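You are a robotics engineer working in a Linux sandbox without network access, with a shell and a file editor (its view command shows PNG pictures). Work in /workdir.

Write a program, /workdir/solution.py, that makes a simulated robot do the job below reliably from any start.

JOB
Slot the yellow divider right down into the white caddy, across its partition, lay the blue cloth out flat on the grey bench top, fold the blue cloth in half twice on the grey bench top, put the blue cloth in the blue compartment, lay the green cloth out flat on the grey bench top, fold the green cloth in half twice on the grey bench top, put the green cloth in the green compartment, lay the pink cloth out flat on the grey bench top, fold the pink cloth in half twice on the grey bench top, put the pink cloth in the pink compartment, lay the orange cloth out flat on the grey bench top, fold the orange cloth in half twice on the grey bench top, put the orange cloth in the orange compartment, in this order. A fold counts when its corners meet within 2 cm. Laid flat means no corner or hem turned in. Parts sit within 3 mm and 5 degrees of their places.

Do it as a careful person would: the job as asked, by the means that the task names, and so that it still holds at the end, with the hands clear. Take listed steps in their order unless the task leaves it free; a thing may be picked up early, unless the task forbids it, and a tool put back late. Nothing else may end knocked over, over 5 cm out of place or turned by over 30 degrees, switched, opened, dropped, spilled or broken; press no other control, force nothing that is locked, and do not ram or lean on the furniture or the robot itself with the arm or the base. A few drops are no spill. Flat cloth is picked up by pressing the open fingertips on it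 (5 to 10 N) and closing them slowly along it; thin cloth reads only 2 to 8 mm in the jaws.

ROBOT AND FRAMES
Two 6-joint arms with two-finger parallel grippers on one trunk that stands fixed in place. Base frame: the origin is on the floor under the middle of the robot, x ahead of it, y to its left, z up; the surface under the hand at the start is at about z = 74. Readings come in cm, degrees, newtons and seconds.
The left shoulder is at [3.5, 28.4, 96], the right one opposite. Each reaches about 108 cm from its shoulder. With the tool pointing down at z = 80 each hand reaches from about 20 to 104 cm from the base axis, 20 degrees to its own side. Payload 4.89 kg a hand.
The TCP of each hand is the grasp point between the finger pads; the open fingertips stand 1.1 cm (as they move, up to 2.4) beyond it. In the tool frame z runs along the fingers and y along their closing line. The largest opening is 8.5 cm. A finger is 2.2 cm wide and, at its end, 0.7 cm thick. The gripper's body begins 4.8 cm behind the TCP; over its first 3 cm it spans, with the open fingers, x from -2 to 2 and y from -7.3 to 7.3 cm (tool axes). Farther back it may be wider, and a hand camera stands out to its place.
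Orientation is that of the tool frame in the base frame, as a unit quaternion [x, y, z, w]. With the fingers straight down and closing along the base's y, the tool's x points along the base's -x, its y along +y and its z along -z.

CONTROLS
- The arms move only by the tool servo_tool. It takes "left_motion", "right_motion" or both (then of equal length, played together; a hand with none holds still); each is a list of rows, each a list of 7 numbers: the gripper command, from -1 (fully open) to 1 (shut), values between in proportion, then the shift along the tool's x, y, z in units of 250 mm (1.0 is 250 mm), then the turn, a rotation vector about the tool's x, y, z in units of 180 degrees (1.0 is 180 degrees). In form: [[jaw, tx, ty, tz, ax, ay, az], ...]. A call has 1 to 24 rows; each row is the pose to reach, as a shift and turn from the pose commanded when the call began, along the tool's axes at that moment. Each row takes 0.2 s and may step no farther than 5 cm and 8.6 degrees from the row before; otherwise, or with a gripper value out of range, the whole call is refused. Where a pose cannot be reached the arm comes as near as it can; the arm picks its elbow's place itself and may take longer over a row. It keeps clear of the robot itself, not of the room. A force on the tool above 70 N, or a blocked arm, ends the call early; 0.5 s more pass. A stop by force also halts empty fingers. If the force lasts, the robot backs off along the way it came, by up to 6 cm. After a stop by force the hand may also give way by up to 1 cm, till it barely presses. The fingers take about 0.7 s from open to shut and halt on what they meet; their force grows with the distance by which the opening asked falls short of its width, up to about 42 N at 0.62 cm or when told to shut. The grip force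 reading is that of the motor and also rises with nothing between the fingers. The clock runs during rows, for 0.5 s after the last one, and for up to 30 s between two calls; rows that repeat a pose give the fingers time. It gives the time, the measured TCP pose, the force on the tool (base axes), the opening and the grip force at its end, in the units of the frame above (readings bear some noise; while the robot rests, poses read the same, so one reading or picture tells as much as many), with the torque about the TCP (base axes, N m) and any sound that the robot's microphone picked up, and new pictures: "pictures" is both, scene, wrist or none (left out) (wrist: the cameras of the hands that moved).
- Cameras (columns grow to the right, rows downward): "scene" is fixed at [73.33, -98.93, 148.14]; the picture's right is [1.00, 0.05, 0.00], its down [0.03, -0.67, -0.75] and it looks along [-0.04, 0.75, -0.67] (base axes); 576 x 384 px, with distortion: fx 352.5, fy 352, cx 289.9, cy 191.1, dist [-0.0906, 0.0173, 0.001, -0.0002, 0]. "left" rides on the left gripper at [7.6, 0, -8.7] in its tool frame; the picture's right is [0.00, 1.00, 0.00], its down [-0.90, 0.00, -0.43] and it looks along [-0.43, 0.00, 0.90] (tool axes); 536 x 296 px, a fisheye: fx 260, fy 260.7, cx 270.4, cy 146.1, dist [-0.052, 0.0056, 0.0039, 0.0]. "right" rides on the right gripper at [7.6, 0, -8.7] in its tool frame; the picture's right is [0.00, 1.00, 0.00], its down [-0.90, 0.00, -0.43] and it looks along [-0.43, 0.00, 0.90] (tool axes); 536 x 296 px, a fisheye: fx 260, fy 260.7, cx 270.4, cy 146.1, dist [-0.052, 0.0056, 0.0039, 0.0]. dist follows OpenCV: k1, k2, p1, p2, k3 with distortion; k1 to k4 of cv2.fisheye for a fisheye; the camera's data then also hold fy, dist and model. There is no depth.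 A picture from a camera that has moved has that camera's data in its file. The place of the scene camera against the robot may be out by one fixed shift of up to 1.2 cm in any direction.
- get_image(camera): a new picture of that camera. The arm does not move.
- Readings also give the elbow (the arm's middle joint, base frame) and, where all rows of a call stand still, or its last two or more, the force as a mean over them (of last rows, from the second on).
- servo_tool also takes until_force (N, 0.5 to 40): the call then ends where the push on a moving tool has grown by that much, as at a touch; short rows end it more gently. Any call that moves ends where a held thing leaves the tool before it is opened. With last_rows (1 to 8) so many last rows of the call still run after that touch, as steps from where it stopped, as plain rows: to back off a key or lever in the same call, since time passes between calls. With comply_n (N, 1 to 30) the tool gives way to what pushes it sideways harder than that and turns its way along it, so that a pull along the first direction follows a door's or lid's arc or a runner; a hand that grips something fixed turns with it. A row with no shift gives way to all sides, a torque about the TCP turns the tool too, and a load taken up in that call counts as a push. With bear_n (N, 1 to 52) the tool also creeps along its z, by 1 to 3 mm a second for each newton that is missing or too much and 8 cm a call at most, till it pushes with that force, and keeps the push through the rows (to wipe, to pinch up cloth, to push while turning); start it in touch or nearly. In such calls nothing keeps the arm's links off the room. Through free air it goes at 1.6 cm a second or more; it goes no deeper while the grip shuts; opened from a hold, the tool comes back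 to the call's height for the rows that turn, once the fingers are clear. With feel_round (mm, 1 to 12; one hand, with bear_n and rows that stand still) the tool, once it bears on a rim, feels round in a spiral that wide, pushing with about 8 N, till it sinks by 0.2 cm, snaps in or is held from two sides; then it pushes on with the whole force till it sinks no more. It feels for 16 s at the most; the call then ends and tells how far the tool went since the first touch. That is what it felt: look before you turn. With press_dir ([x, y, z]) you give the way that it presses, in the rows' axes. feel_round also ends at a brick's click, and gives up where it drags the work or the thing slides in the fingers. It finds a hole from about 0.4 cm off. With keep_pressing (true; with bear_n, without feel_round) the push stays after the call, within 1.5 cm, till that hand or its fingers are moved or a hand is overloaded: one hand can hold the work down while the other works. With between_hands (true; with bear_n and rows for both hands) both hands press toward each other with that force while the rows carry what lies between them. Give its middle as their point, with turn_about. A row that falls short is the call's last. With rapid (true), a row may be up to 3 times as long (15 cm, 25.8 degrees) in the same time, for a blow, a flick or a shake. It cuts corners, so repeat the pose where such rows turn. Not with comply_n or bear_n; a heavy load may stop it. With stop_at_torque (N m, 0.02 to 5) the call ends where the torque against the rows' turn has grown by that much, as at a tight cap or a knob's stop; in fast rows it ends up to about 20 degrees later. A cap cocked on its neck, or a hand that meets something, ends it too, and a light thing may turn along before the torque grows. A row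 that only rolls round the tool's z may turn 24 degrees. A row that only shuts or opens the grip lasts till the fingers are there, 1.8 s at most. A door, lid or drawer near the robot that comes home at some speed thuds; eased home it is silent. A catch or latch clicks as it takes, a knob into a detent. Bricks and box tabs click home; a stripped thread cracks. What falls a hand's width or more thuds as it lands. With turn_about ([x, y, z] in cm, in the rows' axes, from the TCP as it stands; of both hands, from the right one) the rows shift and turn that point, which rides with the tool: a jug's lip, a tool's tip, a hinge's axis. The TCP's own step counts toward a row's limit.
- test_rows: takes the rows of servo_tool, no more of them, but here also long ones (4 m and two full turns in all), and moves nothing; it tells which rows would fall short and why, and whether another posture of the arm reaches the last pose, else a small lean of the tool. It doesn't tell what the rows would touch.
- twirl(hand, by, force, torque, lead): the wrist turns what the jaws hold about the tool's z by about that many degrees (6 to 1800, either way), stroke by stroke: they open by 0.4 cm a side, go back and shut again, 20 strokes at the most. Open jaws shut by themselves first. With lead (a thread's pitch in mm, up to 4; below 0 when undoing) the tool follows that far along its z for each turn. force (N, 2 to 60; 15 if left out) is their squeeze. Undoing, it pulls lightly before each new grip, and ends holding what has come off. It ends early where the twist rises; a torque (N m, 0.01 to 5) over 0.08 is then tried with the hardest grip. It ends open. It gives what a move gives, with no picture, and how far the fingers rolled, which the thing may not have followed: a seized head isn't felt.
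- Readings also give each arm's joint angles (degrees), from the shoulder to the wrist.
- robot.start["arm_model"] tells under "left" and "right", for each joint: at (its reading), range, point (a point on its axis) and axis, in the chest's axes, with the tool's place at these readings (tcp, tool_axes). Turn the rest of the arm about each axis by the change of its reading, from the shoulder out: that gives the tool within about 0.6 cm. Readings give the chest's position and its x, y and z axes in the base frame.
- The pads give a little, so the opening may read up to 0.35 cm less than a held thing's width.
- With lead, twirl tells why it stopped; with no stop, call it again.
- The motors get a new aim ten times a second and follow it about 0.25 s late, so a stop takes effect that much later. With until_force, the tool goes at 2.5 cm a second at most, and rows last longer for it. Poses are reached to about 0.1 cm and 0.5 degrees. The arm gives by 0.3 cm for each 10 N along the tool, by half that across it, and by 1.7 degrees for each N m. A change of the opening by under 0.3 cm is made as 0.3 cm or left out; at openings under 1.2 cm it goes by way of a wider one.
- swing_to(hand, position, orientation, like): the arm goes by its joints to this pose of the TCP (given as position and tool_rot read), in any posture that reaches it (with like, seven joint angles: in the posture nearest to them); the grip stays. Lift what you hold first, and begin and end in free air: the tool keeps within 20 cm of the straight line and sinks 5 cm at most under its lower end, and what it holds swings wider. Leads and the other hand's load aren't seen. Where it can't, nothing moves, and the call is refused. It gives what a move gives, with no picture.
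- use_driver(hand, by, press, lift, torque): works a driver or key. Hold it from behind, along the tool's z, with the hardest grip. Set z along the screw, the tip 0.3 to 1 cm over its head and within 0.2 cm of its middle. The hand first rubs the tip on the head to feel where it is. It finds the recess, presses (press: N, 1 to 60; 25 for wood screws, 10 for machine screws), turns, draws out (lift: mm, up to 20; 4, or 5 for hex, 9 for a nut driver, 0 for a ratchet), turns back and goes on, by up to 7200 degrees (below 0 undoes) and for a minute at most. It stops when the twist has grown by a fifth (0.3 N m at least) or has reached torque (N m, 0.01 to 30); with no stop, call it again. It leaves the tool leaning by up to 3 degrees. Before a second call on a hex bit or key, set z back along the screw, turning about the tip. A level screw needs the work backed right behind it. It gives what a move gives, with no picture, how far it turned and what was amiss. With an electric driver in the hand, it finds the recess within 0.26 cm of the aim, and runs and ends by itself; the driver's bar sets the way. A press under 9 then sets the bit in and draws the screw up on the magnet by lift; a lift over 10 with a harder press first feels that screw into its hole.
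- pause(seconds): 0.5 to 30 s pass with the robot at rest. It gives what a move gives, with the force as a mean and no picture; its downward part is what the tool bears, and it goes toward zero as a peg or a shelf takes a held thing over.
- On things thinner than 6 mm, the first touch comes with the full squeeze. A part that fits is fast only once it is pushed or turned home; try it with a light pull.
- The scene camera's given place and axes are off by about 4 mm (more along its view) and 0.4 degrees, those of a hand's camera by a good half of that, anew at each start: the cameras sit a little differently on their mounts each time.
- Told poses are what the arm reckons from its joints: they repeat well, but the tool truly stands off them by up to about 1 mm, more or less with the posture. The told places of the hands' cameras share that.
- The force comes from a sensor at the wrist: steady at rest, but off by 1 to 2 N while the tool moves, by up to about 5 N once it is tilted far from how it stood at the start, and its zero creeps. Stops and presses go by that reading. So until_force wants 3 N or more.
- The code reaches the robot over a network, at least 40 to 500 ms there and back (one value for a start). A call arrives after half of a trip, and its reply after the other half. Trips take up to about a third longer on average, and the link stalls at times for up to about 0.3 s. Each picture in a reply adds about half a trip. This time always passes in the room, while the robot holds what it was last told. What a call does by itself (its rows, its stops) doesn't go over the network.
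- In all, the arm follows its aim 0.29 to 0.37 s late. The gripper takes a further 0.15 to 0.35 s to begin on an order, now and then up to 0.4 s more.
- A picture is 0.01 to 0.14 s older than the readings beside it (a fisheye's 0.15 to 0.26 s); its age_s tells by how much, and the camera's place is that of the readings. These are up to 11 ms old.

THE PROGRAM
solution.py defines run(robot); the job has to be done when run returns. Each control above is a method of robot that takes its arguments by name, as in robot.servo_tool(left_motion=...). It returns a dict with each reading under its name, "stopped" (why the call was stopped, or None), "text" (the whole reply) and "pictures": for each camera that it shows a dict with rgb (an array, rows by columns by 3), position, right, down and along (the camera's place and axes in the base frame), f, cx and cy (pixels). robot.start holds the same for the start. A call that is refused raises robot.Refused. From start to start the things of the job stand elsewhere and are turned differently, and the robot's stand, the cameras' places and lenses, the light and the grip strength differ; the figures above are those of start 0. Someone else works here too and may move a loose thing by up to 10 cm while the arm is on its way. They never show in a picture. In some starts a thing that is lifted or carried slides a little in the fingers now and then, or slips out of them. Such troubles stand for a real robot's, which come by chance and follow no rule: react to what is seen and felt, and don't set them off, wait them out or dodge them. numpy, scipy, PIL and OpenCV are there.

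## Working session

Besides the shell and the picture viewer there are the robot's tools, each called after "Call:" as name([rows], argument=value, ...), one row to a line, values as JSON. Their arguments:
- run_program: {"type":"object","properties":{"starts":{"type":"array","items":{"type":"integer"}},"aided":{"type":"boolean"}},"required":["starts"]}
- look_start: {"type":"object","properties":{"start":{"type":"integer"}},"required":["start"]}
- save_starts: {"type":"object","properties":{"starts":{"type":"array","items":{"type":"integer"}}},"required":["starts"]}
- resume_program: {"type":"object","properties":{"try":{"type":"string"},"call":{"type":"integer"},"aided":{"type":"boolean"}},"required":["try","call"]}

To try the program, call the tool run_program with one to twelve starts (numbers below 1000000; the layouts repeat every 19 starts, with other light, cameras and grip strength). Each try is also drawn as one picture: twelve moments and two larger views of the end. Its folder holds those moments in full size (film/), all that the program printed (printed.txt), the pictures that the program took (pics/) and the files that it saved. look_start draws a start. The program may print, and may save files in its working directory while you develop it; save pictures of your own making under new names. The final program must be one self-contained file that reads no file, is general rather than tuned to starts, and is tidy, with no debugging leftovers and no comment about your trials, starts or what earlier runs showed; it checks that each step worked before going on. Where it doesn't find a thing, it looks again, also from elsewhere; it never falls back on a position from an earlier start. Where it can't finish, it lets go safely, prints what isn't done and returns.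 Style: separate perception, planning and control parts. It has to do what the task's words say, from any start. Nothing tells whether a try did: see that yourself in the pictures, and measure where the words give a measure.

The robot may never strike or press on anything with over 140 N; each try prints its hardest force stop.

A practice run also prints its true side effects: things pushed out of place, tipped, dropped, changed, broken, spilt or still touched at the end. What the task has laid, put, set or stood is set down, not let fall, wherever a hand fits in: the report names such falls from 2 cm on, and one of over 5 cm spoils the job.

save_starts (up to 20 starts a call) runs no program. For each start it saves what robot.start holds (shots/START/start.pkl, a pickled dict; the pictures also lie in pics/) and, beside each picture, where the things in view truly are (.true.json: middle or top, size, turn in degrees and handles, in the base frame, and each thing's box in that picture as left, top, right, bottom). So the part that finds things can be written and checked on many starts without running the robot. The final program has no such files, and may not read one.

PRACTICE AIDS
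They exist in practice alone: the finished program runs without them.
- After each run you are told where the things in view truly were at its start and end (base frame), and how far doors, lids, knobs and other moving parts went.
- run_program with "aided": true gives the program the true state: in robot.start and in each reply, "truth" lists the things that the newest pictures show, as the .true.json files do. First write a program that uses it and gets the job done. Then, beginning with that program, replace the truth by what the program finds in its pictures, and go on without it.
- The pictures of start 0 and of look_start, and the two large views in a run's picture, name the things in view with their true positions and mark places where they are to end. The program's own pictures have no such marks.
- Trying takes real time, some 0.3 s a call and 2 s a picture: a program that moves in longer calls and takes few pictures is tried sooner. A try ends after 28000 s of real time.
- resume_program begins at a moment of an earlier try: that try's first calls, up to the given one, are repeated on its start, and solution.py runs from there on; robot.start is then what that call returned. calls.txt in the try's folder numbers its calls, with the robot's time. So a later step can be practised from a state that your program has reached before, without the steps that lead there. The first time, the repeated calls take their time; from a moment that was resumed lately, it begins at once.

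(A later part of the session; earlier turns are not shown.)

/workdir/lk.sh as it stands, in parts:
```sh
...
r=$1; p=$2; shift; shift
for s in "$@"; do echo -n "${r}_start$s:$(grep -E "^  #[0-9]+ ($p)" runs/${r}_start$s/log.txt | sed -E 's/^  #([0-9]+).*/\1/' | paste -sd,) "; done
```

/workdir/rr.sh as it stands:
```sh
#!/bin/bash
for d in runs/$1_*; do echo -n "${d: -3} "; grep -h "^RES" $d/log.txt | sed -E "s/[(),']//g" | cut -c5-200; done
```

Call:
run_program(starts=[209,229,211,212,213,215,216,218,220,222,226,227], aided=true)

```text
start 209: the program ran to its end; ended at 183 s after 77 calls; force stops 0; side effects: none; picture: runs/034_start209/film.png
truly, at the start (base frame, cm): yellow divider middle [64.0, -21.0, 77.2], turned -90.0 degrees; blue cloth middle [54.8, 20.2, 75.8], its own corners [[59.8, 21.9, 74.1], [52.1, 24.3, 74.1], [45.1, 11.2, 74.3], [65.0, 14.9, 74.1]], 36% lying open; grey bench top top [70.0, -12.7, 74.0], turned -90.0 degrees; blue compartment top [55.6, -33.6, 74.4], turned -90.0 degrees; green cloth middle [74.4, 30.7, 75.7], its own corners [[78.0, 31.1, 74.1], [74.8, 24.8, 74.1], [80.7, 28.3, 77.3], [77.4, 41.4, 74.1]], 24% lying open; green compartment top [55.6, -50.4, 74.4], turned -90.0 degrees; pink cloth middle [86.8, 13.5, 75.4], its own corners [[82.6, 21.9, 74.1], [83.2, 12.2, 74.1], [92.4, 2.2, 74.1], [97.4, 11.3, 74.5]], 29% lying open; pink compartment top [72.4, -33.6, 74.4], turned -90.0 degrees; orange cloth middle [86.2, -12.5, 75.5], its own corners [[84.2, -3.5, 74.1], [90.4, -11.4, 74.1], [91.0, -22.7, 74.5], [74.4, -9.6, 74.1]], 38% lying open; orange compartment top [72.4, -50.4, 74.4], turned -90.0 degrees; white cloth caddy middle [64.0, -42.0, 76.0], turned -90.0 degrees; divider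 stand middle [64.0, -21.0, 75.1], turned -90.0 degrees
truly, at the end (base frame, cm): yellow divider middle [64.0, -21.0, 77.2], turned -90.0 degrees; blue cloth middle [56.4, -33.7, 75.1], its own corners [[49.9, -27.0, 75.9], [60.7, -27.0, 75.5], [50.0, -27.8, 74.5], [49.8, -26.9, 75.0]], 30% lying open; grey bench top top [70.0, -12.7, 74.0], turned -90.0 degrees; blue compartment top [55.6, -33.6, 74.4], turned -90.0 degrees; green cloth middle [74.4, 30.7, 75.7], its own corners [[78.0, 31.1, 74.1], [74.8, 24.8, 74.1], [80.7, 28.2, 77.2], [77.4, 41.4, 74.1]], 24% lying open; green compartment top [55.6, -50.4, 74.4], turned -90.0 degrees; pink cloth middle [86.8, 13.5, 75.3], its own corners [[82.6, 21.9, 74.1], [83.2, 12.2, 74.1], [92.4, 2.2, 74.1], [97.4, 11.3, 74.5]], 29% lying open; pink compartment top [72.4, -33.6, 74.4], turned -90.0 degrees; orange cloth middle [86.2, -12.5, 75.5], its own corners [[84.2, -3.5, 74.1], [90.4, -11.4, 74.1], [91.0, -22.7, 74.5], [74.4, -9.6, 74.1]], 38% lying open; orange compartment top [72.4, -50.4, 74.4], turned -90.0 degrees; divider stand middle [64.0, -21.0, 75.1], turned -90.0 degrees; white cloth caddy middle [64.0, -42.0, 76.0], turned -90.0 degrees

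start 229: the program ran to its end; ended at 197 s after 74 calls; force stops 0; side effects: none; picture: runs/034_start229/film.png
truly, at the start (base frame, cm): yellow divider middle [64.0, -16.0, 77.2], turned -90.0 degrees; blue cloth middle [54.8, 25.2, 75.8], its own corners [[59.8, 26.9, 74.1], [52.1, 29.3, 74.1], [45.1, 16.2, 74.3], [65.0, 19.9, 74.1]], 36% lying open; grey bench top top [70.0, -7.7, 74.0], turned -90.0 degrees; blue compartment top [55.6, -28.6, 74.4], turned -90.0 degrees; green cloth middle [74.2, 36.4, 75.7], its own corners [[77.2, 35.9, 74.1], [71.4, 27.7, 76.2], [79.7, 33.1, 78.0], [76.8, 47.6, 74.1]], 25% lying open; green compartment top [55.6, -45.4, 74.4], turned -90.0 degrees; pink cloth middle [90.0, 17.8, 75.4], its own corners [[85.2, 23.8, 74.1], [84.4, 16.0, 74.1], [97.6, 8.1, 74.1], [98.3, 11.3, 74.2]], 26% lying open; pink compartment top [72.4, -28.6, 74.4], turned -90.0 degrees; orange cloth middle [86.2, -7.5, 75.5], its own corners [[84.2, 1.5, 74.1], [90.4, -6.4, 74.1], [91.0, -17.7, 74.5], [74.4, -4.6, 74.1]], 38% lying open; orange compartment top [72.4, -45.4, 74.4], turned -90.0 degrees; divider stand middle [64.0, -16.0, 75.1], turned -90.0 degrees; white cloth caddy middle [64.0, -37.0, 76.0], turned -90.0 degrees
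truly, at the end (base frame, cm): yellow divider middle [64.0, -16.0, 77.2], turned -90.0 degrees; blue cloth middle [55.7, -30.4, 75.1], its own corners [[50.6, -23.2, 75.6], [61.6, -25.7, 74.5], [50.1, -22.8, 74.5], [50.1, -23.2, 75.5]], 26% lying open; grey bench top top [70.0, -7.7, 74.0], turned -90.0 degrees; blue compartment top [55.6, -28.6, 74.4], turned -90.0 degrees; green cloth middle [74.2, 36.4, 75.7], its own corners [[77.2, 35.9, 74.1], [71.4, 27.7, 76.2], [79.7, 33.1, 78.0], [76.8, 47.6, 74.1]], 25% lying open; green compartment top [55.6, -45.4, 74.4], turned -90.0 degrees; pink cloth middle [90.0, 17.8, 75.4], its own corners [[85.2, 23.8, 74.1], [84.4, 16.0, 74.1], [97.6, 8.1, 74.1], [98.3, 11.3, 74.2]], 26% lying open; pink compartment top [72.4, -28.6, 74.4], turned -90.0 degrees; orange cloth middle [86.2, -7.5, 75.5], its own corners [[84.2, 1.5, 74.1], [90.4, -6.4, 74.1], [91.0, -17.7, 74.5], [74.4, -4.6, 74.1]], 38% lying open; orange compartment top [72.4, -45.4, 74.4], turned -90.0 degrees; white cloth caddy middle [64.0, -37.0, 76.0], turned -90.0 degrees; divider stand middle [64.0, -16.0, 75.1], turned -90.0 degrees

start 211: the program ran to its end; ended at 193 s after 75 calls; force stops 0; side effects: none; picture: runs/034_start211/film.png
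truly, at the start (base frame, cm): yellow divider middle [59.0, -21.0, 77.2], turned -90.0 degrees; blue cloth middle [49.8, 20.2, 75.8], its own corners [[54.8, 21.9, 74.1], [47.1, 24.3, 74.1], [40.1, 11.2, 74.3], [60.0, 14.9, 74.1]], 36% lying open; grey bench top top [65.0, -12.7, 74.0], turned -90.0 degrees; blue compartment top [50.6, -33.6, 74.4], turned -90.0 degrees; green cloth middle [69.5, 30.8, 75.8], its own corners [[71.9, 30.5, 74.1], [69.9, 24.2, 74.3], [74.8, 31.1, 78.0], [73.6, 40.7, 74.1]], 22% lying open; green compartment top [50.6, -50.4, 74.4], turned -90.0 degrees; pink cloth middle [82.7, 11.2, 75.4], its own corners [[78.9, 18.0, 74.1], [79.5, 10.2, 74.1], [89.2, -0.3, 74.1], [80.2, 9.1, 75.0]], 22% lying open; pink compartment top [67.4, -33.6, 74.4], turned -90.0 degrees; orange cloth middle [81.2, -12.5, 75.5], its own corners [[79.2, -3.5, 74.1], [85.4, -11.4, 74.1], [86.0, -22.7, 74.5], [69.4, -9.6, 74.1]], 38% lying open; orange compartment top [67.4, -50.4, 74.4], turned -90.0 degrees; divider stand middle [59.0, -21.0, 75.1], turned -90.0 degrees; white cloth caddy middle [59.0, -42.0, 76.0], turned -90.0 degrees
truly, at the end (base frame, cm): yellow divider middle [59.0, -21.1, 77.2], turned -90.0 degrees; blue cloth middle [49.2, -31.8, 75.5], its own corners [[57.1, -39.1, 74.5], [46.3, -22.5, 75.2], [55.2, -38.8, 75.9], [56.4, -39.3, 74.7]], 31% lying open; grey bench top top [65.0, -12.7, 74.0], turned -90.0 degrees; blue compartment top [50.6, -33.6, 74.4], turned -90.0 degrees; green cloth middle [69.5, 30.8, 75.8], its own corners [[71.9, 30.5, 74.1], [69.9, 24.2, 74.3], [74.8, 31.1, 78.0], [73.6, 40.7, 74.1]], 22% lying open; green compartment top [50.6, -50.4, 74.4], turned -90.0 degrees; pink cloth middle [82.7, 11.2,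 75.4], its own corners [[78.9, 18.0, 74.1], [79.4, 10.2, 74.1], [89.2, -0.3, 74.1], [80.3, 9.2, 75.0]], 22% lying open; pink compartment top [67.4, -33.6, 74.4], turned -90.0 degrees; orange cloth middle [81.2, -12.5, 75.5], its own corners [[79.2, -3.5, 74.1], [85.4, -11.4, 74.1], [86.0, -22.7, 74.5], [69.4, -9.6, 74.1]], 38% lying open; orange compartment top [67.4, -50.4, 74.4], turned -90.0 degrees; divider stand middle [59.0, -21.0, 75.1], turned -90.0 degrees; white cloth caddy middle [59.0, -42.0, 76.0], turned -90.0 degrees

start 212: the program ran to its end; ended at 187 s after 72 calls; force stops 0; side effects: none; picture: runs/034_start212/film.png
truly, at the start (base frame, cm): yellow divider middle [49.0, -21.0, 77.2], turned -90.0 degrees; blue cloth middle [39.7, 20.2, 75.8], its own corners [[44.8, 21.9, 74.1], [37.1, 24.3, 74.1], [30.1, 11.2, 74.3], [50.0, 14.9, 74.1]], 36% lying open; grey bench top top [55.0, -12.7, 74.0], turned -90.0 degrees; blue compartment top [40.6, -33.6, 74.4], turned -90.0 degrees; green cloth middle [60.5, 28.4, 75.6], its own corners [[64.4, 20.8, 74.1], [68.2, 32.6, 75.7], [51.0, 37.6, 74.1], [49.9, 19.9, 76.7]], 46% lying open; green compartment top [40.6, -50.4, 74.4], turned -90.0 degrees; pink cloth middle [67.0, 11.4, 75.5], its own corners [[63.3, 19.5, 74.1], [63.6, 12.1, 74.1], [72.3, -0.1, 74.1], [75.3, 4.7, 74.8]], 24% lying open; pink compartment top [57.4, -33.6, 74.4], turned -90.0 degrees; orange cloth middle [71.2, -12.5, 75.5], its own corners [[69.2, -3.4, 74.1], [75.4, -11.4, 74.1], [76.0, -22.7, 74.5], [59.4, -9.6, 74.1]], 38% lying open; orange compartment top [57.4, -50.4, 74.4], turned -90.0 degrees; white cloth caddy middle [49.0, -42.0, 76.0], turned -90.0 degrees; divider stand middle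 [49.0, -21.0, 75.1], turned -90.0 degrees
truly, at the end (base frame, cm): yellow divider middle [49.0, -21.0, 77.2], turned -90.0 degrees; blue cloth middle [41.3, -34.9, 75.2], its own corners [[42.8, -27.7, 74.5], [46.1, -28.1, 75.6], [46.6, -27.3, 74.5], [42.6, -28.9, 74.7]], 26% lying open; grey bench top top [55.0, -12.7, 74.0], turned -90.0 degrees; blue compartment top [40.6, -33.6, 74.4], turned -90.0 degrees; green cloth middle [60.5, 28.3, 75.5], its own corners [[64.4, 20.8, 74.1], [68.2, 32.6, 75.7], [50.9, 37.7, 74.1], [49.6, 18.6, 74.5]], 49% lying open; green compartment top [40.6, -50.4, 74.4], turned -90.0 degrees; pink cloth middle [67.0, 11.3, 75.3], its own corners [[63.4, 19.5, 74.1], [63.6, 12.1, 74.1], [72.2, -0.1, 74.1], [74.6, 3.6, 75.1]], 24% lying open; pink compartment top [57.4, -33.6, 74.4], turned -90.0 degrees; orange cloth middle [71.2, -12.5, 75.5], its own corners [[69.2, -3.3, 74.1], [75.4, -11.4, 74.1], [76.0, -22.7, 74.5], [59.4, -9.7, 74.1]], 38% lying open; orange compartment top [57.4, -50.4, 74.4], turned -90.0 degrees; white cloth caddy middle [49.0, -42.0, 76.0], turned -90.0 degrees; divider stand middle [49.0, -21.0, 75.1], turned -90.0 degrees

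start 213: the program ran to its end; ended at 169 s after 76 calls; force stops 0; side effects: none; picture: runs/034_start213/film.png
truly, at the start (base frame, cm): yellow divider middle [54.0, -21.0, 77.2], turned -90.0 degrees; blue cloth middle [44.7, 20.2, 75.8], its own corners [[49.8, 21.9, 74.1], [42.1, 24.3, 74.1], [35.1, 11.2, 74.3], [55.0, 14.9, 74.1]], 36% lying open; grey bench top top [60.0, -12.7, 74.0], turned -90.0 degrees; blue compartment top [45.6, -33.6, 74.4], turned -90.0 degrees; green cloth middle [64.0, 30.7, 75.8], its own corners [[67.1, 31.2, 74.1], [64.9, 24.2, 74.1], [69.5, 27.5, 77.5], [69.0, 39.3, 74.1]], 23% lying open; green compartment top [45.6, -50.4, 74.4], turned -90.0 degrees; pink cloth middle [78.2, 12.8, 75.4], its own corners [[73.9, 19.5, 74.1], [71.7, 11.4, 74.1], [84.6, 2.1, 74.1], [87.1, 7.4, 74.5]], 29% lying open; pink compartment top [62.4, -33.6, 74.4], turned -90.0 degrees; orange cloth middle [76.2, -12.5, 75.5], its own corners [[74.2, -3.4, 74.1], [80.4, -11.4, 74.1], [81.0, -22.7, 74.5], [64.4, -9.6, 74.1]], 38% lying open; orange compartment top [62.4, -50.4, 74.4], turned -90.0 degrees; white cloth caddy middle [54.0, -42.0, 76.0], turned -90.0 degrees; divider stand middle [54.0, -21.0, 75.1], turned -90.0 degrees
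truly, at the end (base frame, cm): yellow divider middle [54.0, -21.0, 77.2], turned -90.0 degrees; blue cloth middle [44.0, -31.6, 74.9], its own corners [[38.5, -25.7, 76.6], [38.2, -26.0, 74.8], [38.0, -25.7, 75.0], [38.0, -25.6, 76.0]], 26% lying open; grey bench top top [60.0, -12.7, 74.0], turned -90.0 degrees; blue compartment top [45.6, -33.6, 74.4], turned -90.0 degrees; green cloth middle [64.0, 30.7, 75.8], its own corners [[67.1, 31.2, 74.1], [64.9, 24.2, 74.1], [69.5, 27.5, 77.5], [69.0, 39.3, 74.1]], 23% lying open; green compartment top [45.6, -50.4, 74.4], turned -90.0 degrees; pink cloth middle [78.3, 12.8, 75.3], its own corners [[73.9, 19.5, 74.1], [71.6, 11.5, 74.1], [84.6, 2.1, 74.1], [87.2, 7.4, 74.5]], 29% lying open; pink compartment top [62.4, -33.6, 74.4], turned -90.0 degrees; orange cloth middle [76.2, -12.5, 75.5], its own corners [[74.2, -3.4, 74.1], [80.4, -11.4, 74.1], [81.0, -22.7, 74.5], [64.4, -9.6, 74.1]], 38% lying open; orange compartment top [62.4, -50.4, 74.4], turned -90.0 degrees; divider stand middle [54.0, -21.0, 75.1], turned -90.0 degrees; white cloth caddy middle [54.0, -42.0, 76.0], turned -90.0 degrees

start 215: the program ran to its end; ended at 179 s after 73 calls; force stops 0; side effects: none; picture: runs/034_start215/film.png
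truly, at the start (base frame, cm): yellow divider middle [64.0, -11.0, 77.2], turned -90.0 degrees; blue cloth middle [54.8, 30.2, 75.8], its own corners [[59.8, 31.9, 74.1], [52.1, 34.3, 74.1], [45.1, 21.2, 74.3], [65.0, 24.9, 74.1]], 36% lying open; grey bench top top [70.0, -2.7, 74.0], turned -90.0 degrees; blue compartment top [55.6, -23.6, 74.4], turned -90.0 degrees; green cloth middle [74.6, 41.8, 75.8], its own corners [[77.4, 41.0, 74.1], [74.8, 34.7, 75.9], [80.1, 39.5, 77.0], [76.5, 53.4, 74.1]], 23% lying open; green compartment top [55.6, -40.4, 74.4], turned -90.0 degrees; pink cloth middle [87.3, 23.2, 75.5], its own corners [[83.5, 29.7, 74.1], [82.3, 21.4, 74.1], [92.1, 11.0, 74.1], [97.1, 23.5, 74.5]], 30% lying open; pink compartment top [72.4, -23.6, 74.4], turned -90.0 degrees; orange cloth middle [86.2, -2.5, 75.5], its own corners [[84.2, 6.5, 74.1], [90.4, -1.4, 74.1], [91.0, -12.7, 74.5], [74.4, 0.4, 74.1]], 38% lying open; orange compartment top [72.4, -40.4, 74.4], turned -90.0 degrees; divider stand middle [64.0, -11.0, 75.1], turned -90.0 degrees; white cloth caddy middle [64.0, -32.0, 76.0], turned -90.0 degrees
truly, at the end (base frame, cm): yellow divider middle [64.0, -11.0, 77.2], turned -90.0 degrees; blue cloth middle [56.3, -24.8, 75.2], its own corners [[51.7, -18.4, 76.5], [60.3, -19.4, 74.5], [49.9, -18.2, 74.5], [50.1, -18.4, 75.2]], 25% lying open; grey bench top top [70.0, -2.7, 74.0], turned -90.0 degrees; blue compartment top [55.6, -23.6, 74.4], turned -90.0 degrees; green cloth middle [74.6, 41.8, 75.8], its own corners [[77.4, 41.0, 74.1], [74.8, 34.7, 75.9], [80.1, 39.5, 77.0], [76.5, 53.4, 74.1]], 23% lying open; green compartment top [55.6, -40.4, 74.4], turned -90.0 degrees; pink cloth middle [87.3, 23.2, 75.5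], its own corners [[83.5, 29.7, 74.1], [82.3, 21.4, 74.1], [92.1, 11.0, 74.1], [97.1, 23.5, 74.5]], 30% lying open; pink compartment top [72.4, -23.6, 74.4], turned -90.0 degrees; orange cloth middle [86.2, -2.5, 75.5], its own corners [[84.2, 6.6, 74.1], [90.4, -1.4, 74.1], [91.0, -12.7, 74.5], [74.4, 0.4, 74.1]], 38% lying open; orange compartment top [72.4, -40.4, 74.4], turned -90.0 degrees; white cloth caddy middle [64.0, -32.0, 76.0], turned -90.0 degrees; divider stand middle [64.0, -11.0, 75.1], turned -90.0 degrees

start 216: the program ran to its end; ended at 171 s after 75 calls; force stops 0; side effects: none; picture: runs/034_start216/film.png
truly, at the start (base frame, cm): yellow divider middle [69.0, -21.0, 77.2], turned -90.0 degrees; blue cloth middle [59.8, 20.2, 75.8], its own corners [[64.8, 21.9, 74.1], [57.1, 24.3, 74.1], [50.1, 11.2, 74.3], [70.0, 14.9, 74.1]], 36% lying open; grey bench top top [75.0, -12.7, 74.0], turned -90.0 degrees; blue compartment top [60.6, -33.6, 74.4], turned -90.0 degrees; green cloth middle [78.9, 31.6, 75.9], its own corners [[82.5, 31.7, 74.1], [79.4, 25.6, 77.6], [84.2, 27.3, 76.5], [82.5, 41.9, 74.1]], 23% lying open; green compartment top [60.6, -50.4, 74.4], turned -90.0 degrees; pink cloth middle [89.5, 9.6, 75.3], its own corners [[85.5, 15.8, 74.3], [85.7, 7.3, 74.1], [94.9, -1.4, 74.1], [100.4, 7.4, 74.3]], 29% lying open; pink compartment top [77.4, -33.6, 74.4], turned -90.0 degrees; orange cloth middle [91.2, -12.5, 75.5], its own corners [[89.2, -3.5, 74.1], [95.4, -11.4, 74.1], [96.0, -22.7, 74.5], [79.4, -9.6, 74.1]], 38% lying open; orange compartment top [77.4, -50.4, 74.4], turned -90.0 degrees; white cloth caddy middle [69.0, -42.0, 76.0], turned -90.0 degrees; divider stand middle [69.0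, -21.0, 75.1], turned -90.0 degrees
truly, at the end (base frame, cm): yellow divider middle [69.0, -21.0, 77.2], turned -90.0 degrees; blue cloth middle [60.5, -35.1, 75.2], its own corners [[68.4, -39.5, 74.5], [66.3, -39.2, 75.4], [66.7, -39.2, 75.2], [67.9, -39.8, 74.6]], 26% lying open; grey bench top top [75.0, -12.7, 74.0], turned -90.0 degrees; blue compartment top [60.6, -33.6, 74.4], turned -90.0 degrees; green cloth middle [78.9, 31.6, 75.9], its own corners [[82.5, 31.7, 74.1], [79.4, 25.6, 77.6], [84.2, 27.3, 76.5], [82.5, 41.9, 74.1]], 23% lying open; green compartment top [60.6, -50.4, 74.4], turned -90.0 degrees; pink cloth middle [89.5, 9.6, 75.3], its own corners [[85.5, 15.8, 74.3], [85.7, 7.3, 74.1], [94.9, -1.4, 74.1], [100.4, 7.4, 74.3]], 29% lying open; pink compartment top [77.4, -33.6, 74.4], turned -90.0 degrees; orange cloth middle [91.2, -12.5, 75.5], its own corners [[89.2, -3.4, 74.1], [95.4, -11.4, 74.1], [96.0, -22.7, 74.5], [79.4, -9.6, 74.1]], 38% lying open; orange compartment top [77.4, -50.4, 74.4], turned -90.0 degrees; divider stand middle [69.0, -21.0, 75.1], turned -90.0 degrees; white cloth caddy middle [69.0, -42.0, 76.0], turned -90.0 degrees

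start 218: the program ran to its end; ended at 173 s after 72 calls; force stops 0; side effects: none; picture: runs/034_start218/film.png
truly, at the start (base frame, cm): yellow divider middle [54.0, -16.0, 77.2], turned -90.0 degrees; blue cloth middle [44.8, 25.2, 75.8], its own corners [[49.8, 26.9, 74.1], [42.1, 29.3, 74.1], [35.1, 16.2, 74.3], [55.0, 19.9, 74.1]], 36% lying open; grey bench top top [60.0, -7.7, 74.0], turned -90.0 degrees; blue compartment top [45.6, -28.6, 74.4], turned -90.0 degrees; green cloth middle [63.8, 36.5, 75.6], its own corners [[67.5, 36.3, 74.1], [65.3, 29.6, 74.3], [69.4, 35.0, 77.9], [67.6, 46.0, 74.1]], 23% lying open; green compartment top [45.6, -45.4, 74.4], turned -90.0 degrees; pink cloth middle [76.7, 16.8, 75.6], its own corners [[73.0, 23.8, 74.1], [71.7, 15.9, 74.1], [82.7, 5.8, 74.1], [85.5, 11.7, 75.4]], 24% lying open; pink compartment top [62.4, -28.6, 74.4], turned -90.0 degrees; orange cloth middle [76.2, -7.5, 75.5], its own corners [[74.2, 1.5, 74.1], [80.4, -6.4, 74.1], [81.0, -17.7, 74.5], [64.4, -4.6, 74.1]], 38% lying open; orange compartment top [62.4, -45.4, 74.4], turned -90.0 degrees; white cloth caddy middle [54.0, -37.0, 76.0], turned -90.0 degrees; divider stand middle [54.0, -16.0, 75.1], turned -90.0 degrees
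truly, at the end (base frame, cm): yellow divider middle [54.0, -16.0, 77.2], turned -90.0 degrees; blue cloth middle [44.9, -30.2, 75.1], its own corners [[39.8, -23.6, 76.8], [41.8, -23.2, 74.5], [41.0, -23.5, 74.5], [39.6, -23.0, 74.8]], 26% lying open; grey bench top top [60.0, -7.7, 74.0], turned -90.0 degrees; blue compartment top [45.6, -28.6, 74.4], turned -90.0 degrees; green cloth middle [63.8, 36.5, 75.6], its own corners [[67.5, 36.3, 74.1], [65.3, 29.6, 74.3], [69.4, 35.0, 77.9], [67.6, 46.0, 74.1]], 23% lying open; green compartment top [45.6, -45.4, 74.4], turned -90.0 degrees; pink cloth middle [76.9, 17.0, 75.4], its own corners [[73.0, 23.8, 74.1], [71.7, 16.2, 74.1], [82.7, 5.8, 74.1], [85.8, 11.8, 74.9]], 25% lying open; pink compartment top [62.4, -28.6, 74.4], turned -90.0 degrees; orange cloth middle [76.2, -7.5, 75.5], its own corners [[74.2, 1.5, 74.1], [80.4, -6.4, 74.1], [81.0, -17.7, 74.5], [64.4, -4.6, 74.1]], 38% lying open; orange compartment top [62.4, -45.4, 74.4], turned -90.0 degrees; white cloth caddy middle [54.0, -37.0, 76.0], turned -90.0 degrees; divider stand middle [54.0, -16.0, 75.1], turned -90.0 degrees

start 220: the program ran to its end; ended at 199 s after 82 calls; force stops 0; side effects: none; picture: runs/034_start220/film.png
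truly, at the start (base frame, cm): yellow divider middle [64.0, -26.0, 77.2], turned -90.0 degrees; blue cloth middle [54.7, 15.2, 75.8], its own corners [[59.8, 16.9, 74.1], [52.1, 19.4, 74.1], [45.1, 6.2, 74.3], [65.0, 9.9, 74.1]], 36% lying open; grey bench top top [70.0, -17.7, 74.0], turned -90.0 degrees; blue compartment top [55.6, -38.6, 74.4], turned -90.0 degrees; green cloth middle [74.5, 26.7, 75.8], its own corners [[77.3, 26.2, 74.1], [75.3, 19.3, 74.4], [79.8, 23.8, 78.0], [75.1, 38.8, 74.1]], 23% lying open; green compartment top [55.6, -55.4, 74.4], turned -90.0 degrees; pink cloth middle [85.3, 7.6, 75.2], its own corners [[81.3, 14.0, 74.1], [80.4, 6.9, 74.1], [90.2, -4.0, 74.1], [94.1, 2.7, 75.3]], 25% lying open; pink compartment top [72.4, -38.6, 74.4], turned -90.0 degrees; orange cloth middle [86.2, -17.5, 75.5], its own corners [[84.2, -8.4, 74.1], [90.4, -16.4, 74.1], [91.0, -27.7, 74.5], [74.4, -14.6, 74.1]], 38% lying open; orange compartment top [72.4, -55.4, 74.4], turned -90.0 degrees; divider stand middle [64.0, -26.0, 75.1], turned -90.0 degrees; white cloth caddy middle [64.0, -47.0, 76.0], turned -90.0 degrees
truly, at the end (base frame, cm): yellow divider middle [64.0, -26.0, 77.2], turned -90.0 degrees; blue cloth middle [54.0, -36.8, 74.9], its own corners [[48.5, -30.9, 76.6], [49.6, -32.1, 74.5], [47.8, -30.8, 75.0], [47.7, -31.4, 75.2]], 27% lying open; grey bench top top [70.0, -17.7, 74.0], turned -90.0 degrees; blue compartment top [55.6, -38.6, 74.4], turned -90.0 degrees; green cloth middle [74.5, 26.7, 75.8], its own corners [[77.3, 26.2, 74.1], [75.3, 19.3, 74.4], [79.8, 23.8, 78.0], [75.1, 38.8, 74.1]], 23% lying open; green compartment top [55.6, -55.4, 74.4], turned -90.0 degrees; pink cloth middle [85.3, 7.6, 75.2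], its own corners [[81.3, 14.0, 74.1], [80.3, 6.9, 74.1], [90.2, -4.0, 74.1], [94.2, 2.6, 75.2]], 26% lying open; pink compartment top [72.4, -38.6, 74.4], turned -90.0 degrees; orange cloth middle [86.2, -17.5, 75.5], its own corners [[84.2, -8.4, 74.1], [90.4, -16.4, 74.1], [91.0, -27.7, 74.5], [74.4, -14.6, 74.1]], 38% lying open; orange compartment top [72.4, -55.4, 74.4], turned -90.0 degrees; divider stand middle [64.0, -26.0, 75.1], turned -90.0 degrees; white cloth caddy middle [64.0, -47.0, 76.0], turned -90.0 degrees

start 222: the program ran to its end; ended at 164 s after 57 calls; force stops 0; side effects: cloth blue is still touched; picture: runs/034_start222/film.png
truly, at the start (base frame, cm): yellow divider middle [69.0, -16.0, 77.2], turned -90.0 degrees; blue cloth middle [59.7, 25.2, 75.8], its own corners [[64.8, 26.9, 74.1], [57.1, 29.4, 74.1], [50.1, 16.2, 74.3], [70.0, 19.9, 74.1]], 36% lying open; grey bench top top [75.0, -7.7, 74.0], turned -90.0 degrees; blue compartment top [60.6, -28.6, 74.4], turned -90.0 degrees; green cloth middle [78.7, 36.3, 75.7], its own corners [[82.2, 36.0, 74.1], [80.5, 29.7, 74.4], [83.6, 34.7, 79.4], [82.6, 47.0, 74.1]], 27% lying open; green compartment top [60.6, -45.4, 74.4], turned -90.0 degrees; pink cloth middle [92.3, 18.5, 75.3], its own corners [[86.2, 22.8, 74.3], [85.2, 16.6, 74.1], [100.9, 10.0, 74.1], [101.8, 12.9, 74.2]], 27% lying open; pink compartment top [77.4, -28.6, 74.4], turned -90.0 degrees; orange cloth middle [91.2, -7.5, 75.5], its own corners [[89.2, 1.6, 74.1], [95.4, -6.4, 74.1], [96.0, -17.7, 74.5], [79.4, -4.6, 74.1]], 38% lying open; orange compartment top [77.4, -45.4, 74.4], turned -90.0 degrees; white cloth caddy middle [69.0, -37.0, 76.0], turned -90.0 degrees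; divider stand middle [69.0, -16.0, 75.1], turned -90.0 degrees
truly, at the end (base frame, cm): yellow divider middle [69.0, -16.0, 77.2], turned -90.0 degrees; blue cloth middle [62.4, 3.8, 74.2], its own corners [[51.1, 17.2, 74.7], [49.4, -7.7, 74.8], [69.4, -9.2, 74.1], [73.2, 16.2, 74.1]], 90% lying open; grey bench top top [75.0, -7.7, 74.0], turned -90.0 degrees; blue compartment top [60.6, -28.6, 74.4], turned -90.0 degrees; green cloth middle [78.7, 36.3, 75.7], its own corners [[82.2, 36.0, 74.1], [80.5, 29.7, 74.4], [83.6, 34.7, 79.4], [82.6, 47.0, 74.1]], 27% lying open; green compartment top [60.6, -45.4, 74.4], turned -90.0 degrees; pink cloth middle [92.3, 18.5, 75.3], its own corners [[86.2, 22.8, 74.3], [85.2, 16.6, 74.1], [100.9, 10.0, 74.1], [101.8, 12.9, 74.2]], 27% lying open; pink compartment top [77.4, -28.6, 74.4], turned -90.0 degrees; orange cloth middle [91.2, -7.5, 75.5], its own corners [[89.2, 1.6, 74.1], [95.4, -6.4, 74.1], [96.0, -17.7, 74.5], [79.4, -4.6, 74.1]], 38% lying open; orange compartment top [77.4, -45.4, 74.4], turned -90.0 degrees; divider stand middle [69.0, -16.0, 75.1], turned -90.0 degrees; white cloth caddy middle [69.0, -37.0, 76.0], turned -90.0 degrees

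start 226: the program ran to its end; ended at 164 s after 68 calls; force stops 0; side effects: cloth blue is still touched; picture: runs/034_start226/film.png
truly, at the start (base frame, cm): yellow divider middle [54.0, -26.0, 77.2], turned -90.0 degrees; blue cloth middle [44.8, 15.2, 75.8], its own corners [[49.8, 16.9, 74.1], [42.1, 19.3, 74.1], [35.1, 6.2, 74.3], [55.0, 9.9, 74.1]], 36% lying open; grey bench top top [60.0, -17.7, 74.0], turned -90.0 degrees; blue compartment top [45.6, -38.6, 74.4], turned -90.0 degrees; green cloth middle [70.9, 23.4, 75.6], its own corners [[75.9, 22.5, 74.1], [68.7, 16.3, 74.1], [75.5, 20.4, 76.1], [79.1, 30.3, 74.1]], 25% lying open; green compartment top [45.6, -55.4, 74.4], turned -90.0 degrees; pink cloth middle [74.9, 4.0, 75.2], its own corners [[70.5, 10.0, 74.2], [66.8, 4.4, 74.1], [80.3, -7.6, 74.3], [82.1, -4.0, 74.2]], 28% lying open; pink compartment top [62.4, -38.6, 74.4], turned -90.0 degrees; orange cloth middle [76.2, -17.5, 75.5], its own corners [[74.2, -8.5, 74.1], [80.4, -16.4, 74.1], [81.0, -27.7, 74.5], [64.4, -14.6, 74.1]], 38% lying open; orange compartment top [62.4, -55.4, 74.4], turned -90.0 degrees; white cloth caddy middle [54.0, -47.0, 76.0], turned -90.0 degrees; divider stand middle [54.0, -26.0, 75.1], turned -90.0 degrees
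truly, at the end (base frame, cm): yellow divider middle [54.0, -26.0, 77.2], turned -90.0 degrees; blue cloth middle [50.8, 16.6, 74.3], its own corners [[40.1, 29.0, 76.2], [39.3, 4.7, 75.8], [63.2, 4.2, 74.7], [63.2, 28.6, 75.5]], 95% lying open; grey bench top top [60.0, -17.7, 74.0], turned -90.0 degrees; blue compartment top [45.6, -38.6, 74.4], turned -90.0 degrees; green cloth middle [70.8, 23.3, 75.4], its own corners [[76.3, 21.7, 74.1], [68.8, 16.2, 74.1], [75.7, 20.6, 76.0], [79.1, 30.3, 74.1]], 26% lying open; green compartment top [45.6, -55.4, 74.4], turned -90.0 degrees; pink cloth middle [74.9, 4.0, 75.1], its own corners [[70.5, 10.0, 74.2], [66.8, 4.4, 74.1], [80.3, -7.6, 74.3], [82.1, -4.1, 74.2]], 28% lying open; pink compartment top [62.4, -38.6, 74.4], turned -90.0 degrees; orange cloth middle [76.2, -17.5, 75.5], its own corners [[74.2, -8.5, 74.1], [80.4, -16.4, 74.1], [81.0, -27.7, 74.5], [64.4, -14.6, 74.1]], 38% lying open; orange compartment top [62.4, -55.4, 74.4], turned -90.0 degrees; divider stand middle [54.0, -26.0, 75.1], turned -90.0 degrees

start 227: the program ran to its end; ended at 174 s after 73 calls; force stops 0; side effects: none; picture: runs/034_start227/film.png
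truly, at the start (base frame, cm): yellow divider middle [69.0, -31.0, 77.2], turned -90.0 degrees; blue cloth middle [59.8, 10.2, 75.8], its own corners [[64.8, 11.9, 74.1], [57.1, 14.4, 74.1], [50.1, 1.2, 74.3], [70.0, 4.9, 74.1]], 36% lying open; grey bench top top [75.0, -22.7, 74.0], turned -90.0 degrees; blue compartment top [60.6, -43.6, 74.4], turned -90.0 degrees; green cloth middle [78.9, 21.3, 75.7], its own corners [[82.6, 21.0, 74.1], [79.7, 14.3, 74.1], [84.7, 22.3, 79.0], [82.0, 32.5, 74.1]], 26% lying open; green compartment top [60.6, -60.4, 74.4], turned -90.0 degrees; pink cloth middle [90.8, 3.2, 75.5], its own corners [[84.7, 9.0, 74.5], [80.3, 3.9, 74.1], [98.4, -5.8, 74.1], [101.1, 4.2, 74.3]], 35% lying open; pink compartment top [77.4, -43.6, 74.4], turned -90.0 degrees; orange cloth middle [91.2, -22.5, 75.5], its own corners [[89.2, -13.4, 74.1], [95.4, -21.4, 74.1], [96.0, -32.7, 74.5], [79.5, -19.6, 74.1]], 38% lying open; orange compartment top [77.4, -60.4, 74.4], turned -90.0 degrees; divider stand middle [69.0, -31.0, 75.1], turned -90.0 degrees; white cloth caddy middle [69.0, -52.0, 76.0], turned -90.0 degrees
truly, at the end (base frame, cm): yellow divider middle [69.0, -31.1, 77.2], turned -90.0 degrees; blue cloth middle [60.4, -45.3, 75.1], its own corners [[55.7, -39.2, 76.2], [54.9, -38.9, 75.1], [54.4, -39.9, 74.8], [55.1, -39.7, 75.1]], 26% lying open; grey bench top top [75.0, -22.7, 74.0], turned -90.0 degrees; blue compartment top [60.6, -43.6, 74.4], turned -90.0 degrees; green cloth middle [75.9, 18.2, 75.4], its own corners [[82.6, 18.0, 74.1], [78.3, 13.1, 74.1], [81.6, 16.3, 78.5], [80.6, 29.1, 74.1]], 26% lying open; green compartment top [60.6, -60.4, 74.4], turned -90.0 degrees; pink cloth middle [90.7, 3.2, 75.4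], its own corners [[84.7, 9.0, 74.5], [80.0, 4.0, 74.1], [98.4, -5.8, 74.1], [101.1, 4.2, 74.3]], 35% lying open; pink compartment top [77.4, -43.6, 74.4], turned -90.0 degrees; orange cloth middle [91.2, -22.5, 75.5], its own corners [[89.2, -13.4, 74.1], [95.4, -21.4, 74.1], [96.0, -32.7, 74.5], [79.5, -19.6, 74.1]], 38% lying open; orange compartment top [77.4, -60.4, 74.4], turned -90.0 degrees; white cloth caddy middle [69.0, -52.0, 76.0], turned -90.0 degrees; divider stand middle [69.0, -31.0, 75.1], turned -90.0 degrees
```

```bash
cd /workdir && ./rr.sh 034
```

```text
209 F 56 T40 0.41/0.23 M 1.0 1.7 [-0.5 0.2 0.2][-0.2 0.3 0.6] z[1.6 1.3 0.2 0.1] E-0.4 top 1.8
    P 60 M 0.9 1.6 [-0.4 0.3 0.1][-0.1 0.3 0.5] z[1.6 1.1 0.2 0.1] E-0.5 top 1.8
    C 73 25 0.41 0.41 M 10.6 10.6 [10.5 10.4 10.5][-0.4 -0.4 -0.9] z[2.3 1.5 0.5 1.6] 5.6
    sk 77 M 10.9 10.9 [10.8 10.9 10.7][0.3 0.4 -0.5] z[1.9 1.0 0.5 1.5] 5.4
211 F 55 T40 0.41/0.41 M 1.3 2.0 [-0.7 -0.4 0.3][-0.2 -0.8 0.4] z[1.9 1.7 0.2 0.1] E-0.5 top 1.9
    S 59 M 1.2 2.0 [-0.8 -0.4 0.2][-0.2 -0.8 0.2] z[1.9 1.7 0.2 0.1] E-0.4 top 1.9
    I 71 25 0.44 0.44 M 19.2 19.3 [-11.8 -10.4 -10.0][15.2 15.9 14.5] z[0.5 1.0 2.4 1.2] 5.4
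    sk 75 M 19.8 19.8 [-11.9 -11.2 -10.0][15.8 16.1 15.6] z[0.5 0.7 1.9 1.2] 5.4
212 F 55 T40 0.44/0.44 M 3.2 3.3 [2.3 3.1 -0.1][-0.6 0.4 0.2] z[0.4 0.8 0.2 0.1] E0.3 top 2.0
    P 59 M 3.4 3.4 [2.2 3.3 -0.1][-0.6 0.4 0.2] z[0.3 0.5 0.2 0.1] E0.7 top 2.1
    E2 72 15 0.59 0.59 M 4.3 4.3 [3.3 3.8 -0.2][-0.3 0.5 -1.2] z[1.6 0.5 0.7 0.5] 3.2
213 F 55 T40 0.43/0.32 M 0.9 1.7 [-0.8 -0.3 -0.1][-0.1 -0.1 0.2] z[1.7 1.4 0.4 0.2] E-0.5 top 1.7
    A 59 M 0.8 1.5 [-0.8 0.0 -0.1][0.0 0.0 0.2] z[1.4 1.1 0.2 0.1] E-0.5 top 1.4
    C 72 25 0.43 0.41 M 0.9 2.0 [0.2 0.8 0.8][0.3 0.3 0.3] z[3.4 2.8 1.7 1.4] 3.4
    sk 76 M 0.5 1.8 [-0.3 0.2 0.2][0.3 0.4 0.3] z[2.6 2.0 1.0 0.8] 2.6
215 F 57 T40 0.80/0.76 M 1.2 2.0 [-1.1 -0.4 0.1][0.4 0.2 0.5] z[1.8 1.6 0.3 0.2] E-0.5 top 1.8
    S 61 M 1.1 1.9 [-1.0 -0.3 0.1][0.5 0.3 0.5] z[1.8 1.5 0.3 0.2] E-0.4 top 1.8
    E 73 15 0.69 0.64 M 10.5 10.5 [8.6 10.2 10.5][0.5 0.4 0.6] z[2.5 1.2 0.5 0.5] 3.3
216 F 55 T40 0.43/0.29 M 1.1 1.8 [-1.1 -0.1 -0.1][0.2 0.3 0.3] z[1.8 1.3 0.5 0.4] E-0.5 top 1.8
    P 59 M 0.9 1.6 [-0.9 -0.1 -0.1][0.1 0.2 0.2] z[1.7 1.2 0.4 0.3] E-0.4 top 1.7
    I 71 25 0.36 0.36 M 3.1 3.3 [-2.9 -2.4 -1.1][1.0 1.0 0.5] z[0.5 0.8 1.3 1.7] 4.2
    sk 75 M 2.1 2.3 [-2.1 -1.6 -0.4][0.3 0.6 0.0] z[0.5 0.6 1.2 1.4] 3.5
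218 F 55 T25 0.96/0.44 M 1.4 1.8 [0.8 1.4 0.1][0.1 0.2 0.3] z[1.7 1.3 0.2 0.1] E-0.3 top 1.9
    A 59 M 1.8 1.9 [1.4 1.8 0.4][0.1 0.3 0.3] z[1.1 0.6 0.1 0.1] E-0.1 top 1.9
    E2 72 15 0.68 0.64 M 2.2 3.1 [2.0 2.2 0.8][-0.4 0.2 -0.3] z[2.8 0.8 0.5 0.5] 2.8
220 F 61 T40 0.44/0.81 M 1.1 1.8 [-0.7 0.3 0.3][0.0 -0.3 0.3] z[1.7 0.6 0.2 0.1] E-0.4 top 1.7
    S 65 M 0.9 1.7 [-0.5 0.2 0.3][0.1 -0.2 0.3] z[1.7 0.6 0.2 0.1] E-0.4 top 1.7
    C 78 25 0.39 0.39 M 1.8 2.9 [0.7 1.7 1.5][0.9 0.4 0.9] z[3.2 1.7 1.6 0.5] 3.2
    sk 82 M 2.2 2.7 [1.2 2.0 1.9][1.1 0.5 1.1] z[2.6 1.2 1.0 0.5] 2.6
222   File "solution.py" line 1643 in lay_flat     raise Trouble"it would not lie flat" <run_path>.Trouble: it would not lie flat 
226   File "solution.py" line 1643 in lay_flat     raise Trouble"it would not lie flat" <run_path>.Trouble: it would not lie flat 
227 F 56 T40 0.88/0.48 M 1.6 2.2 [-1.5 -0.5 0.2][0.3 0.1 0.1] z[1.7 0.4 0.2 0.1] E0.2 top 1.8
    S 60 M 1.6 2.2 [-1.4 -0.5 0.2][0.4 0.2 0.1] z[1.7 0.4 0.2 0.1] E0.1 top 1.7
    E2 73 15 0.92 0.92 M 1.5 2.0 [-0.8 -0.2 0.5][-0.3 -0.8 -1.0] z[2.2 1.1 0.8 1.1] 2.8
229 F 57 T40 0.57/0.44 M 1.1 1.7 [-0.6 -0.0 0.1][-0.6 -0.4 0.3] z[1.8 1.6 0.5 0.3] E-0.1 top 1.8
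    A 61 M 0.9 1.5 [-0.4 0.2 -0.0][-0.6 -0.5 0.2] z[1.5 1.3 0.4 0.2] E-0.1 top 1.7
    E 74 15 0.99 0.99 M 11.9 11.9 [10.9 11.4 11.4][2.8 2.9 3.3] z[1.6 1.5 0.5 0.5] 2.8
```

```bash
cd /workdir && cat res.sh; for s in 222 226; do grep -hE "^(SEE|PLAN|W |SPAN|The)" runs/034_start$s/log.txt | sed -E 's/^PLAN.*\| /P /' | cut -c1-150; echo; done; grep -hE "^(SEE|PLAN|W )" runs/034_start212/log.txt | sed -n 7,14p | cut -c1-170; sed -n 1,30p sheet.py
```

```text
for d in runs/$1_*; do echo -n "${d##*start} "; grep -A3 "^RES" $d/log.txt | grep -E "^RES|Trouble" | sed "s/RES *//; s/[',:{}]//g" | cut -c1-230 | tr '\n' ' '; echo; done | sort -k2,5
SEE 16 blue 0.15 | t36 0.35
P 2 way180   d4
W [0.23, 0.2]
SPAN 20
SEE 28 blue 0.15 | t80 u1.77 | T [25.5 20.6 24.8 20.5 32.6 32.4] [0.3 0.1 1.6 0.8] 0.89 top1.6
P st-179/-179
SEE 33 blue 0.15 | t92 u0.11 | T [25.5 24.3 24.0 24.3 35.5 33.9] [ 0.3  0.1 -0.1  1.7] 0.97 top1.7
P st134/-149
SEE 38 blue 0.15 | t105 u2.18 | T [25.3 19.7 24.9 24.2 31.6 34.8] [ 0.2  0.1 -5.4 -2.2] 0.86 top0.6
P st-6/-6
SEE 43 blue 0.15 | t117 u2.32 | T [25.2 19.8 25.0 24.4 31.7 35.0] [ 0.2  0.1 -5.4 -2.1] 0.86 top0.6
P 2 way180   d4
W [0.29, 0.2]
SPAN 20
SEE 54 blue 0.15 | t155 u4.68 | T [24.2 13.5 25.6 17.9 29.5 29.2] [1.2 1.8 0.1 0.1] 0.8 top2.1
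P st178/-176

SEE 16 blue 0.15 | t35 0.35
P 2 way180  t10 
W [0.18, 0.18]
SPAN 18
SEE 32 blue 0.15 | t77 u2.26 | T [25.6 20.3 22.8 23.7 32.4 32.9] [0.2 0.1 1.  2.3] 0.89 top2.8
P st174/179
SEE 37 blue 0.15 | t89 u0.92 | T [25.5 24.3 21.7 24.1 35.4 32.0] [0.2 0.1 0.1 0.1] 0.98 top1.3
P st148/-135
SEE 42 blue 0.15 | t100 u2.01 | T [25.5 24.8 22.7 20.7 35.3 30.7] [ 0.2  0.1  0.  -4.2] 0.94 top0.6
P st11/6
SEE 47 blue 0.15 | t111 u1.92 | T [25.4 25.0 23.0 21.1 35.6 30.7] [ 0.2  0.1  0.  -4.1] 0.96 top0.6
P 2 way180  t25 
W [0.18, 0.33]
SPAN 20
SEE 65 blue 0.15 | t154 u3.26 | T [25.2 18.4 24.5 20.2 32.3 30.7] [0.3 0.4 0.7 2.1] 0.84 top3.2
P st-178/-178

PLAN 32 [('l', 41.6, 14.4, -80.1, 0.0), ('r', 45.3, -6.7, 99.9, 0.0)] | 2 way-60  t35 
W [0.24, 0.24]
SEE 42 blue 0.4 | t112 [25.1 12.6 25.6 12.5] d0.4 | T [25.4 1.1 24.2 0.7 25.0 24.6] [0.1 1.2 2.2 1.1] 0.51 top2.2
PLAN 42 [('l', 33.3, -0.7, -61.9, 9.0), ('r', 37.2, -8.1, 118.1, 9.0)] | 2 way30   
W [0.44, 0.44]
SEE 55 blue 0.7 | t143 [13.4 12.8 13.5 12.4] d0.2 | T [2.4 1.2 3.2 0.2 3.1 2.6] [0.1 0.4 0.8 0.2] 0.28 top2.0
SEE 59 blue 0.7 | t158 [13.9 12.8 13.5 12.4] d0.4 | T [2.3 1.5 3.4 0.2 3.3 2.5] [0.1 0.3 0.5 0.2] 0.28 top2.1
PLAN 59 [('r', 53.1, 12.5, 31.6, 0.0)] | 1 way90  t15 
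import sys,ast
from tv import *
run=sys.argv[1]; cols=int(sys.argv[2]) if len(sys.argv)>2 else 9; only=sys.argv[3].split(',') if len(sys.argv)>3 else None; T=[]
quiet=len(sys.argv)>4
for d in sorted(glob.glob(f'runs/{run}' if 'start' in run else f'runs/{run}_*')):
    if not quiet: print('\n==',d[5:],end='')
    L=open(d+'/log.txt').read().split('\n'); plans={}; [plans.setdefault(int(l.split()[1]),[]).extend(ast.literal_eval(l.split(' ',2)[2].split('|')[0])) for l in L if l.startswith('PLAN')]
    for l in L:
        if l.startswith('  #') or not l: continue
        if l.startswith('PLAN'): l='>'+l.split('|')[1]
        if not quiet: print(('\n' if l.startswith(('SEE','VAR')) else '')+' '.join(l.replace(',','').split()).replace('[ ','[').replace('SEE ',''),end=' ')
        if l.startswith('SEE'):
            _,n,cl,th=l.split()[:4]; n=int(n); th=float(th)
            if only and str(th) not in only and cl not in only: continue
            f=f'{d}/v{n:04d}.pkl'; x=load(f); t=x['truth'].get(cl+' cloth')
            c=find_cloth(x['view'],cl,74+th,t['centre'] if t else x['view'].position,CAD(x['truth']) if th<1 else None)
            half=20 if th<.3 else 15 if th<.6 else 10
            top=TopView(x['view'],74+th,c.middle if c else x['view'].position,half,half/110); im,px=draw(top)
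            for k,p in enumerate(t['own_corners'] if t else []): cv2.circle(im,px(p),3,(0,255,255) if p[2]<74.9 else (255,255,0),1)
            if c and th<.3:
                for k in c.corners():
                    if k.promise>0.05: cv2.putText(im,f"{k.promise*100:.0f}",px(k.tip),0,0.4,(0,0,200),1)
            for h,a,b,yaw,_ in plans.get(n,[]): cv2.polylines(im,[np.array([px(q) for q in rectangle((a,b),yaw,2.2,4)])],True,(255,255,255))
            cv2.putText(im,f"{d.split('start')[1]}#{n}",(2,11),0,0.45,(0,0,255),1); T.append(im)
if T: mont(T,'v/a.png',cols,1)
```

```bash
cd /workdir && python3 sheet.py '034_start2[12][26]' 7 0.15,0.4,0.7 q; grep -A6 "^PLAN 33" runs/034_start222/log.txt | cut -c1-220;  grep -A12 "^PLAN 42" runs/034_start212/log.txt | cut -c1-200
```

```text
PLAN 33 [('l', 51.3, 14.6, -136.0, 0.0), ('r', 49.1, -2.6, 121.3, 0.0)] | st134/-149
  #35 127s t=97.5 stroke>stroke>travel>follow | l [51.42, 14.58, 76.59] F[-1.2, 0.2, 5.4] w1.48 g0.0 | r [49.19, -2.52, 76.62] F[-0.2, -0.2, 2.9] w1.51 g0.1
  #36 134s t=101.0 lay_flat>stroke>stroke>follow | l [48.48, 17.5, 75.4] F[0.9, -2.8, 7.5] w8.57 g0.6 | r [45.51, -4.79, 75.45] F[1.0, 2.6, 3.0] w8.51 g0.2
  #37 138s t=104.7 see_cloth>look_down>look_from | l [46.17, 49.76, 104.01] F[-0.8, 0.65, 0.58] w8.51 g0.0 | r [59.66, 11.09, 111.33] F[-0.51, 0.47, 1.11] w8.51 g0.1
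  #38 see_cloth>look_down>look_from>look right
SEE 38 blue 0.15 | t105 u2.18 | T [25.3 19.7 24.9 24.2 31.6 34.8] [ 0.2  0.1 -5.4 -2.2] 0.86 top0.6
  #39 test 5 every row is in reach
PLAN 42 [('l', 33.3, -0.7, -61.9, 9.0), ('r', 37.2, -8.1, 118.1, 9.0)] | 2 way30   
  #44 179s t=117.5 clamp>travel>follow | l [32.97, -0.5, 76.46] F[-0.3, 0.0, 0.7] w5.63 g0.1 | r [37.43, -8.41, 76.4] F[-0.7, -0.7, 1.6] w5.63 g0.0
  #45 186s t=120.5 trial>clamp | l [34.75, 0.5, 76.61] F[-0.4, -0.2, 3.2] w1.28 g0.0 | r [39.08, -7.55, 76.66] F[-1.4, -1.2, 1.8] w1.28 g0.0
  #46 191s t=122.7 trial>clamp | l [35.14, 0.73, 76.7] F[0.35, -0.41, 1.72] w0.44 g26.0 | r [39.46, -7.32, 76.75] F[-1.37, -0.16, 0.92] w0.44 g26.1
  #47 195s t=124.0 trial>clamp | l [35.36, 0.96, 78.01] F[0.7, -1.3, 1.1] w0.44 g26.0 | r [39.63, -7.18, 77.96] F[-2.1, 0.4, 0.6] w0.44 g26.4
W [0.44, 0.44]
  #48 200s t=125.9 trial>follow | l [41.32, 4.0, 84.47] F[0.8, -1.3, 0.1] w0.44 g26.3 | r [45.54, -4.11, 84.48] F[-1.7, 0.3, 0.3] w0.44 g25.9
  #49 211s t=128.7 trial>lay>follow | l [53.11, 10.89, 77.46] F[1.9, 0.3, -2.8] w0.4 g25.6 | r [57.62, 3.23, 77.49] F[-0.8, 1.4, -1.2] w0.44 g25.4
  #50 215s t=130.4 trial>lay>open | l [53.15, 10.89, 77.44] F[1.75, 0.64, -2.68] w1.61 g0.0 | r [57.6, 3.2, 77.45] F[-0.82, 0.8, -1.09] w1.65 g0.1
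  #51 218s t=131.8 trial>lay | l [56.23, 12.76, 79.08] F[2.0, 0.5, -3.1] w1.61 g0.1 | r [60.77, 5.05, 79.03] F[-0.8, 0.0, -2.3] w1.65 g0.0
  #52 226s t=136.1 trial>stroke>travel>follow | l [49.48, 8.91, 77.22] F[0.3, 0.0, 1.1] w1.47 g0.1 | r [54.12, 1.02, 77.23] F[-1.5, -0.7, 0.8] w1.65 g0.0
  #53 234s t=139.4 trial>stroke>follow | l [53.32, 10.9, 76.19] F[-0.1, 0.1, 1.0] w8.51 g0.2 | r [57.62, 3.45, 75.86] F[-0.9, -2.0, 1.0] w8.51 g0.6
  #54 238s t=143.1 see_cloth>look_down>look_from | l [46.0, 50.15, 103.77] F[-0.79, 0.54, 0.76] w8.51 g0.1 | r [48.57, 9.26, 93.69] F[-0.97, -0.01, 0.07] w8.51 g0.0
```

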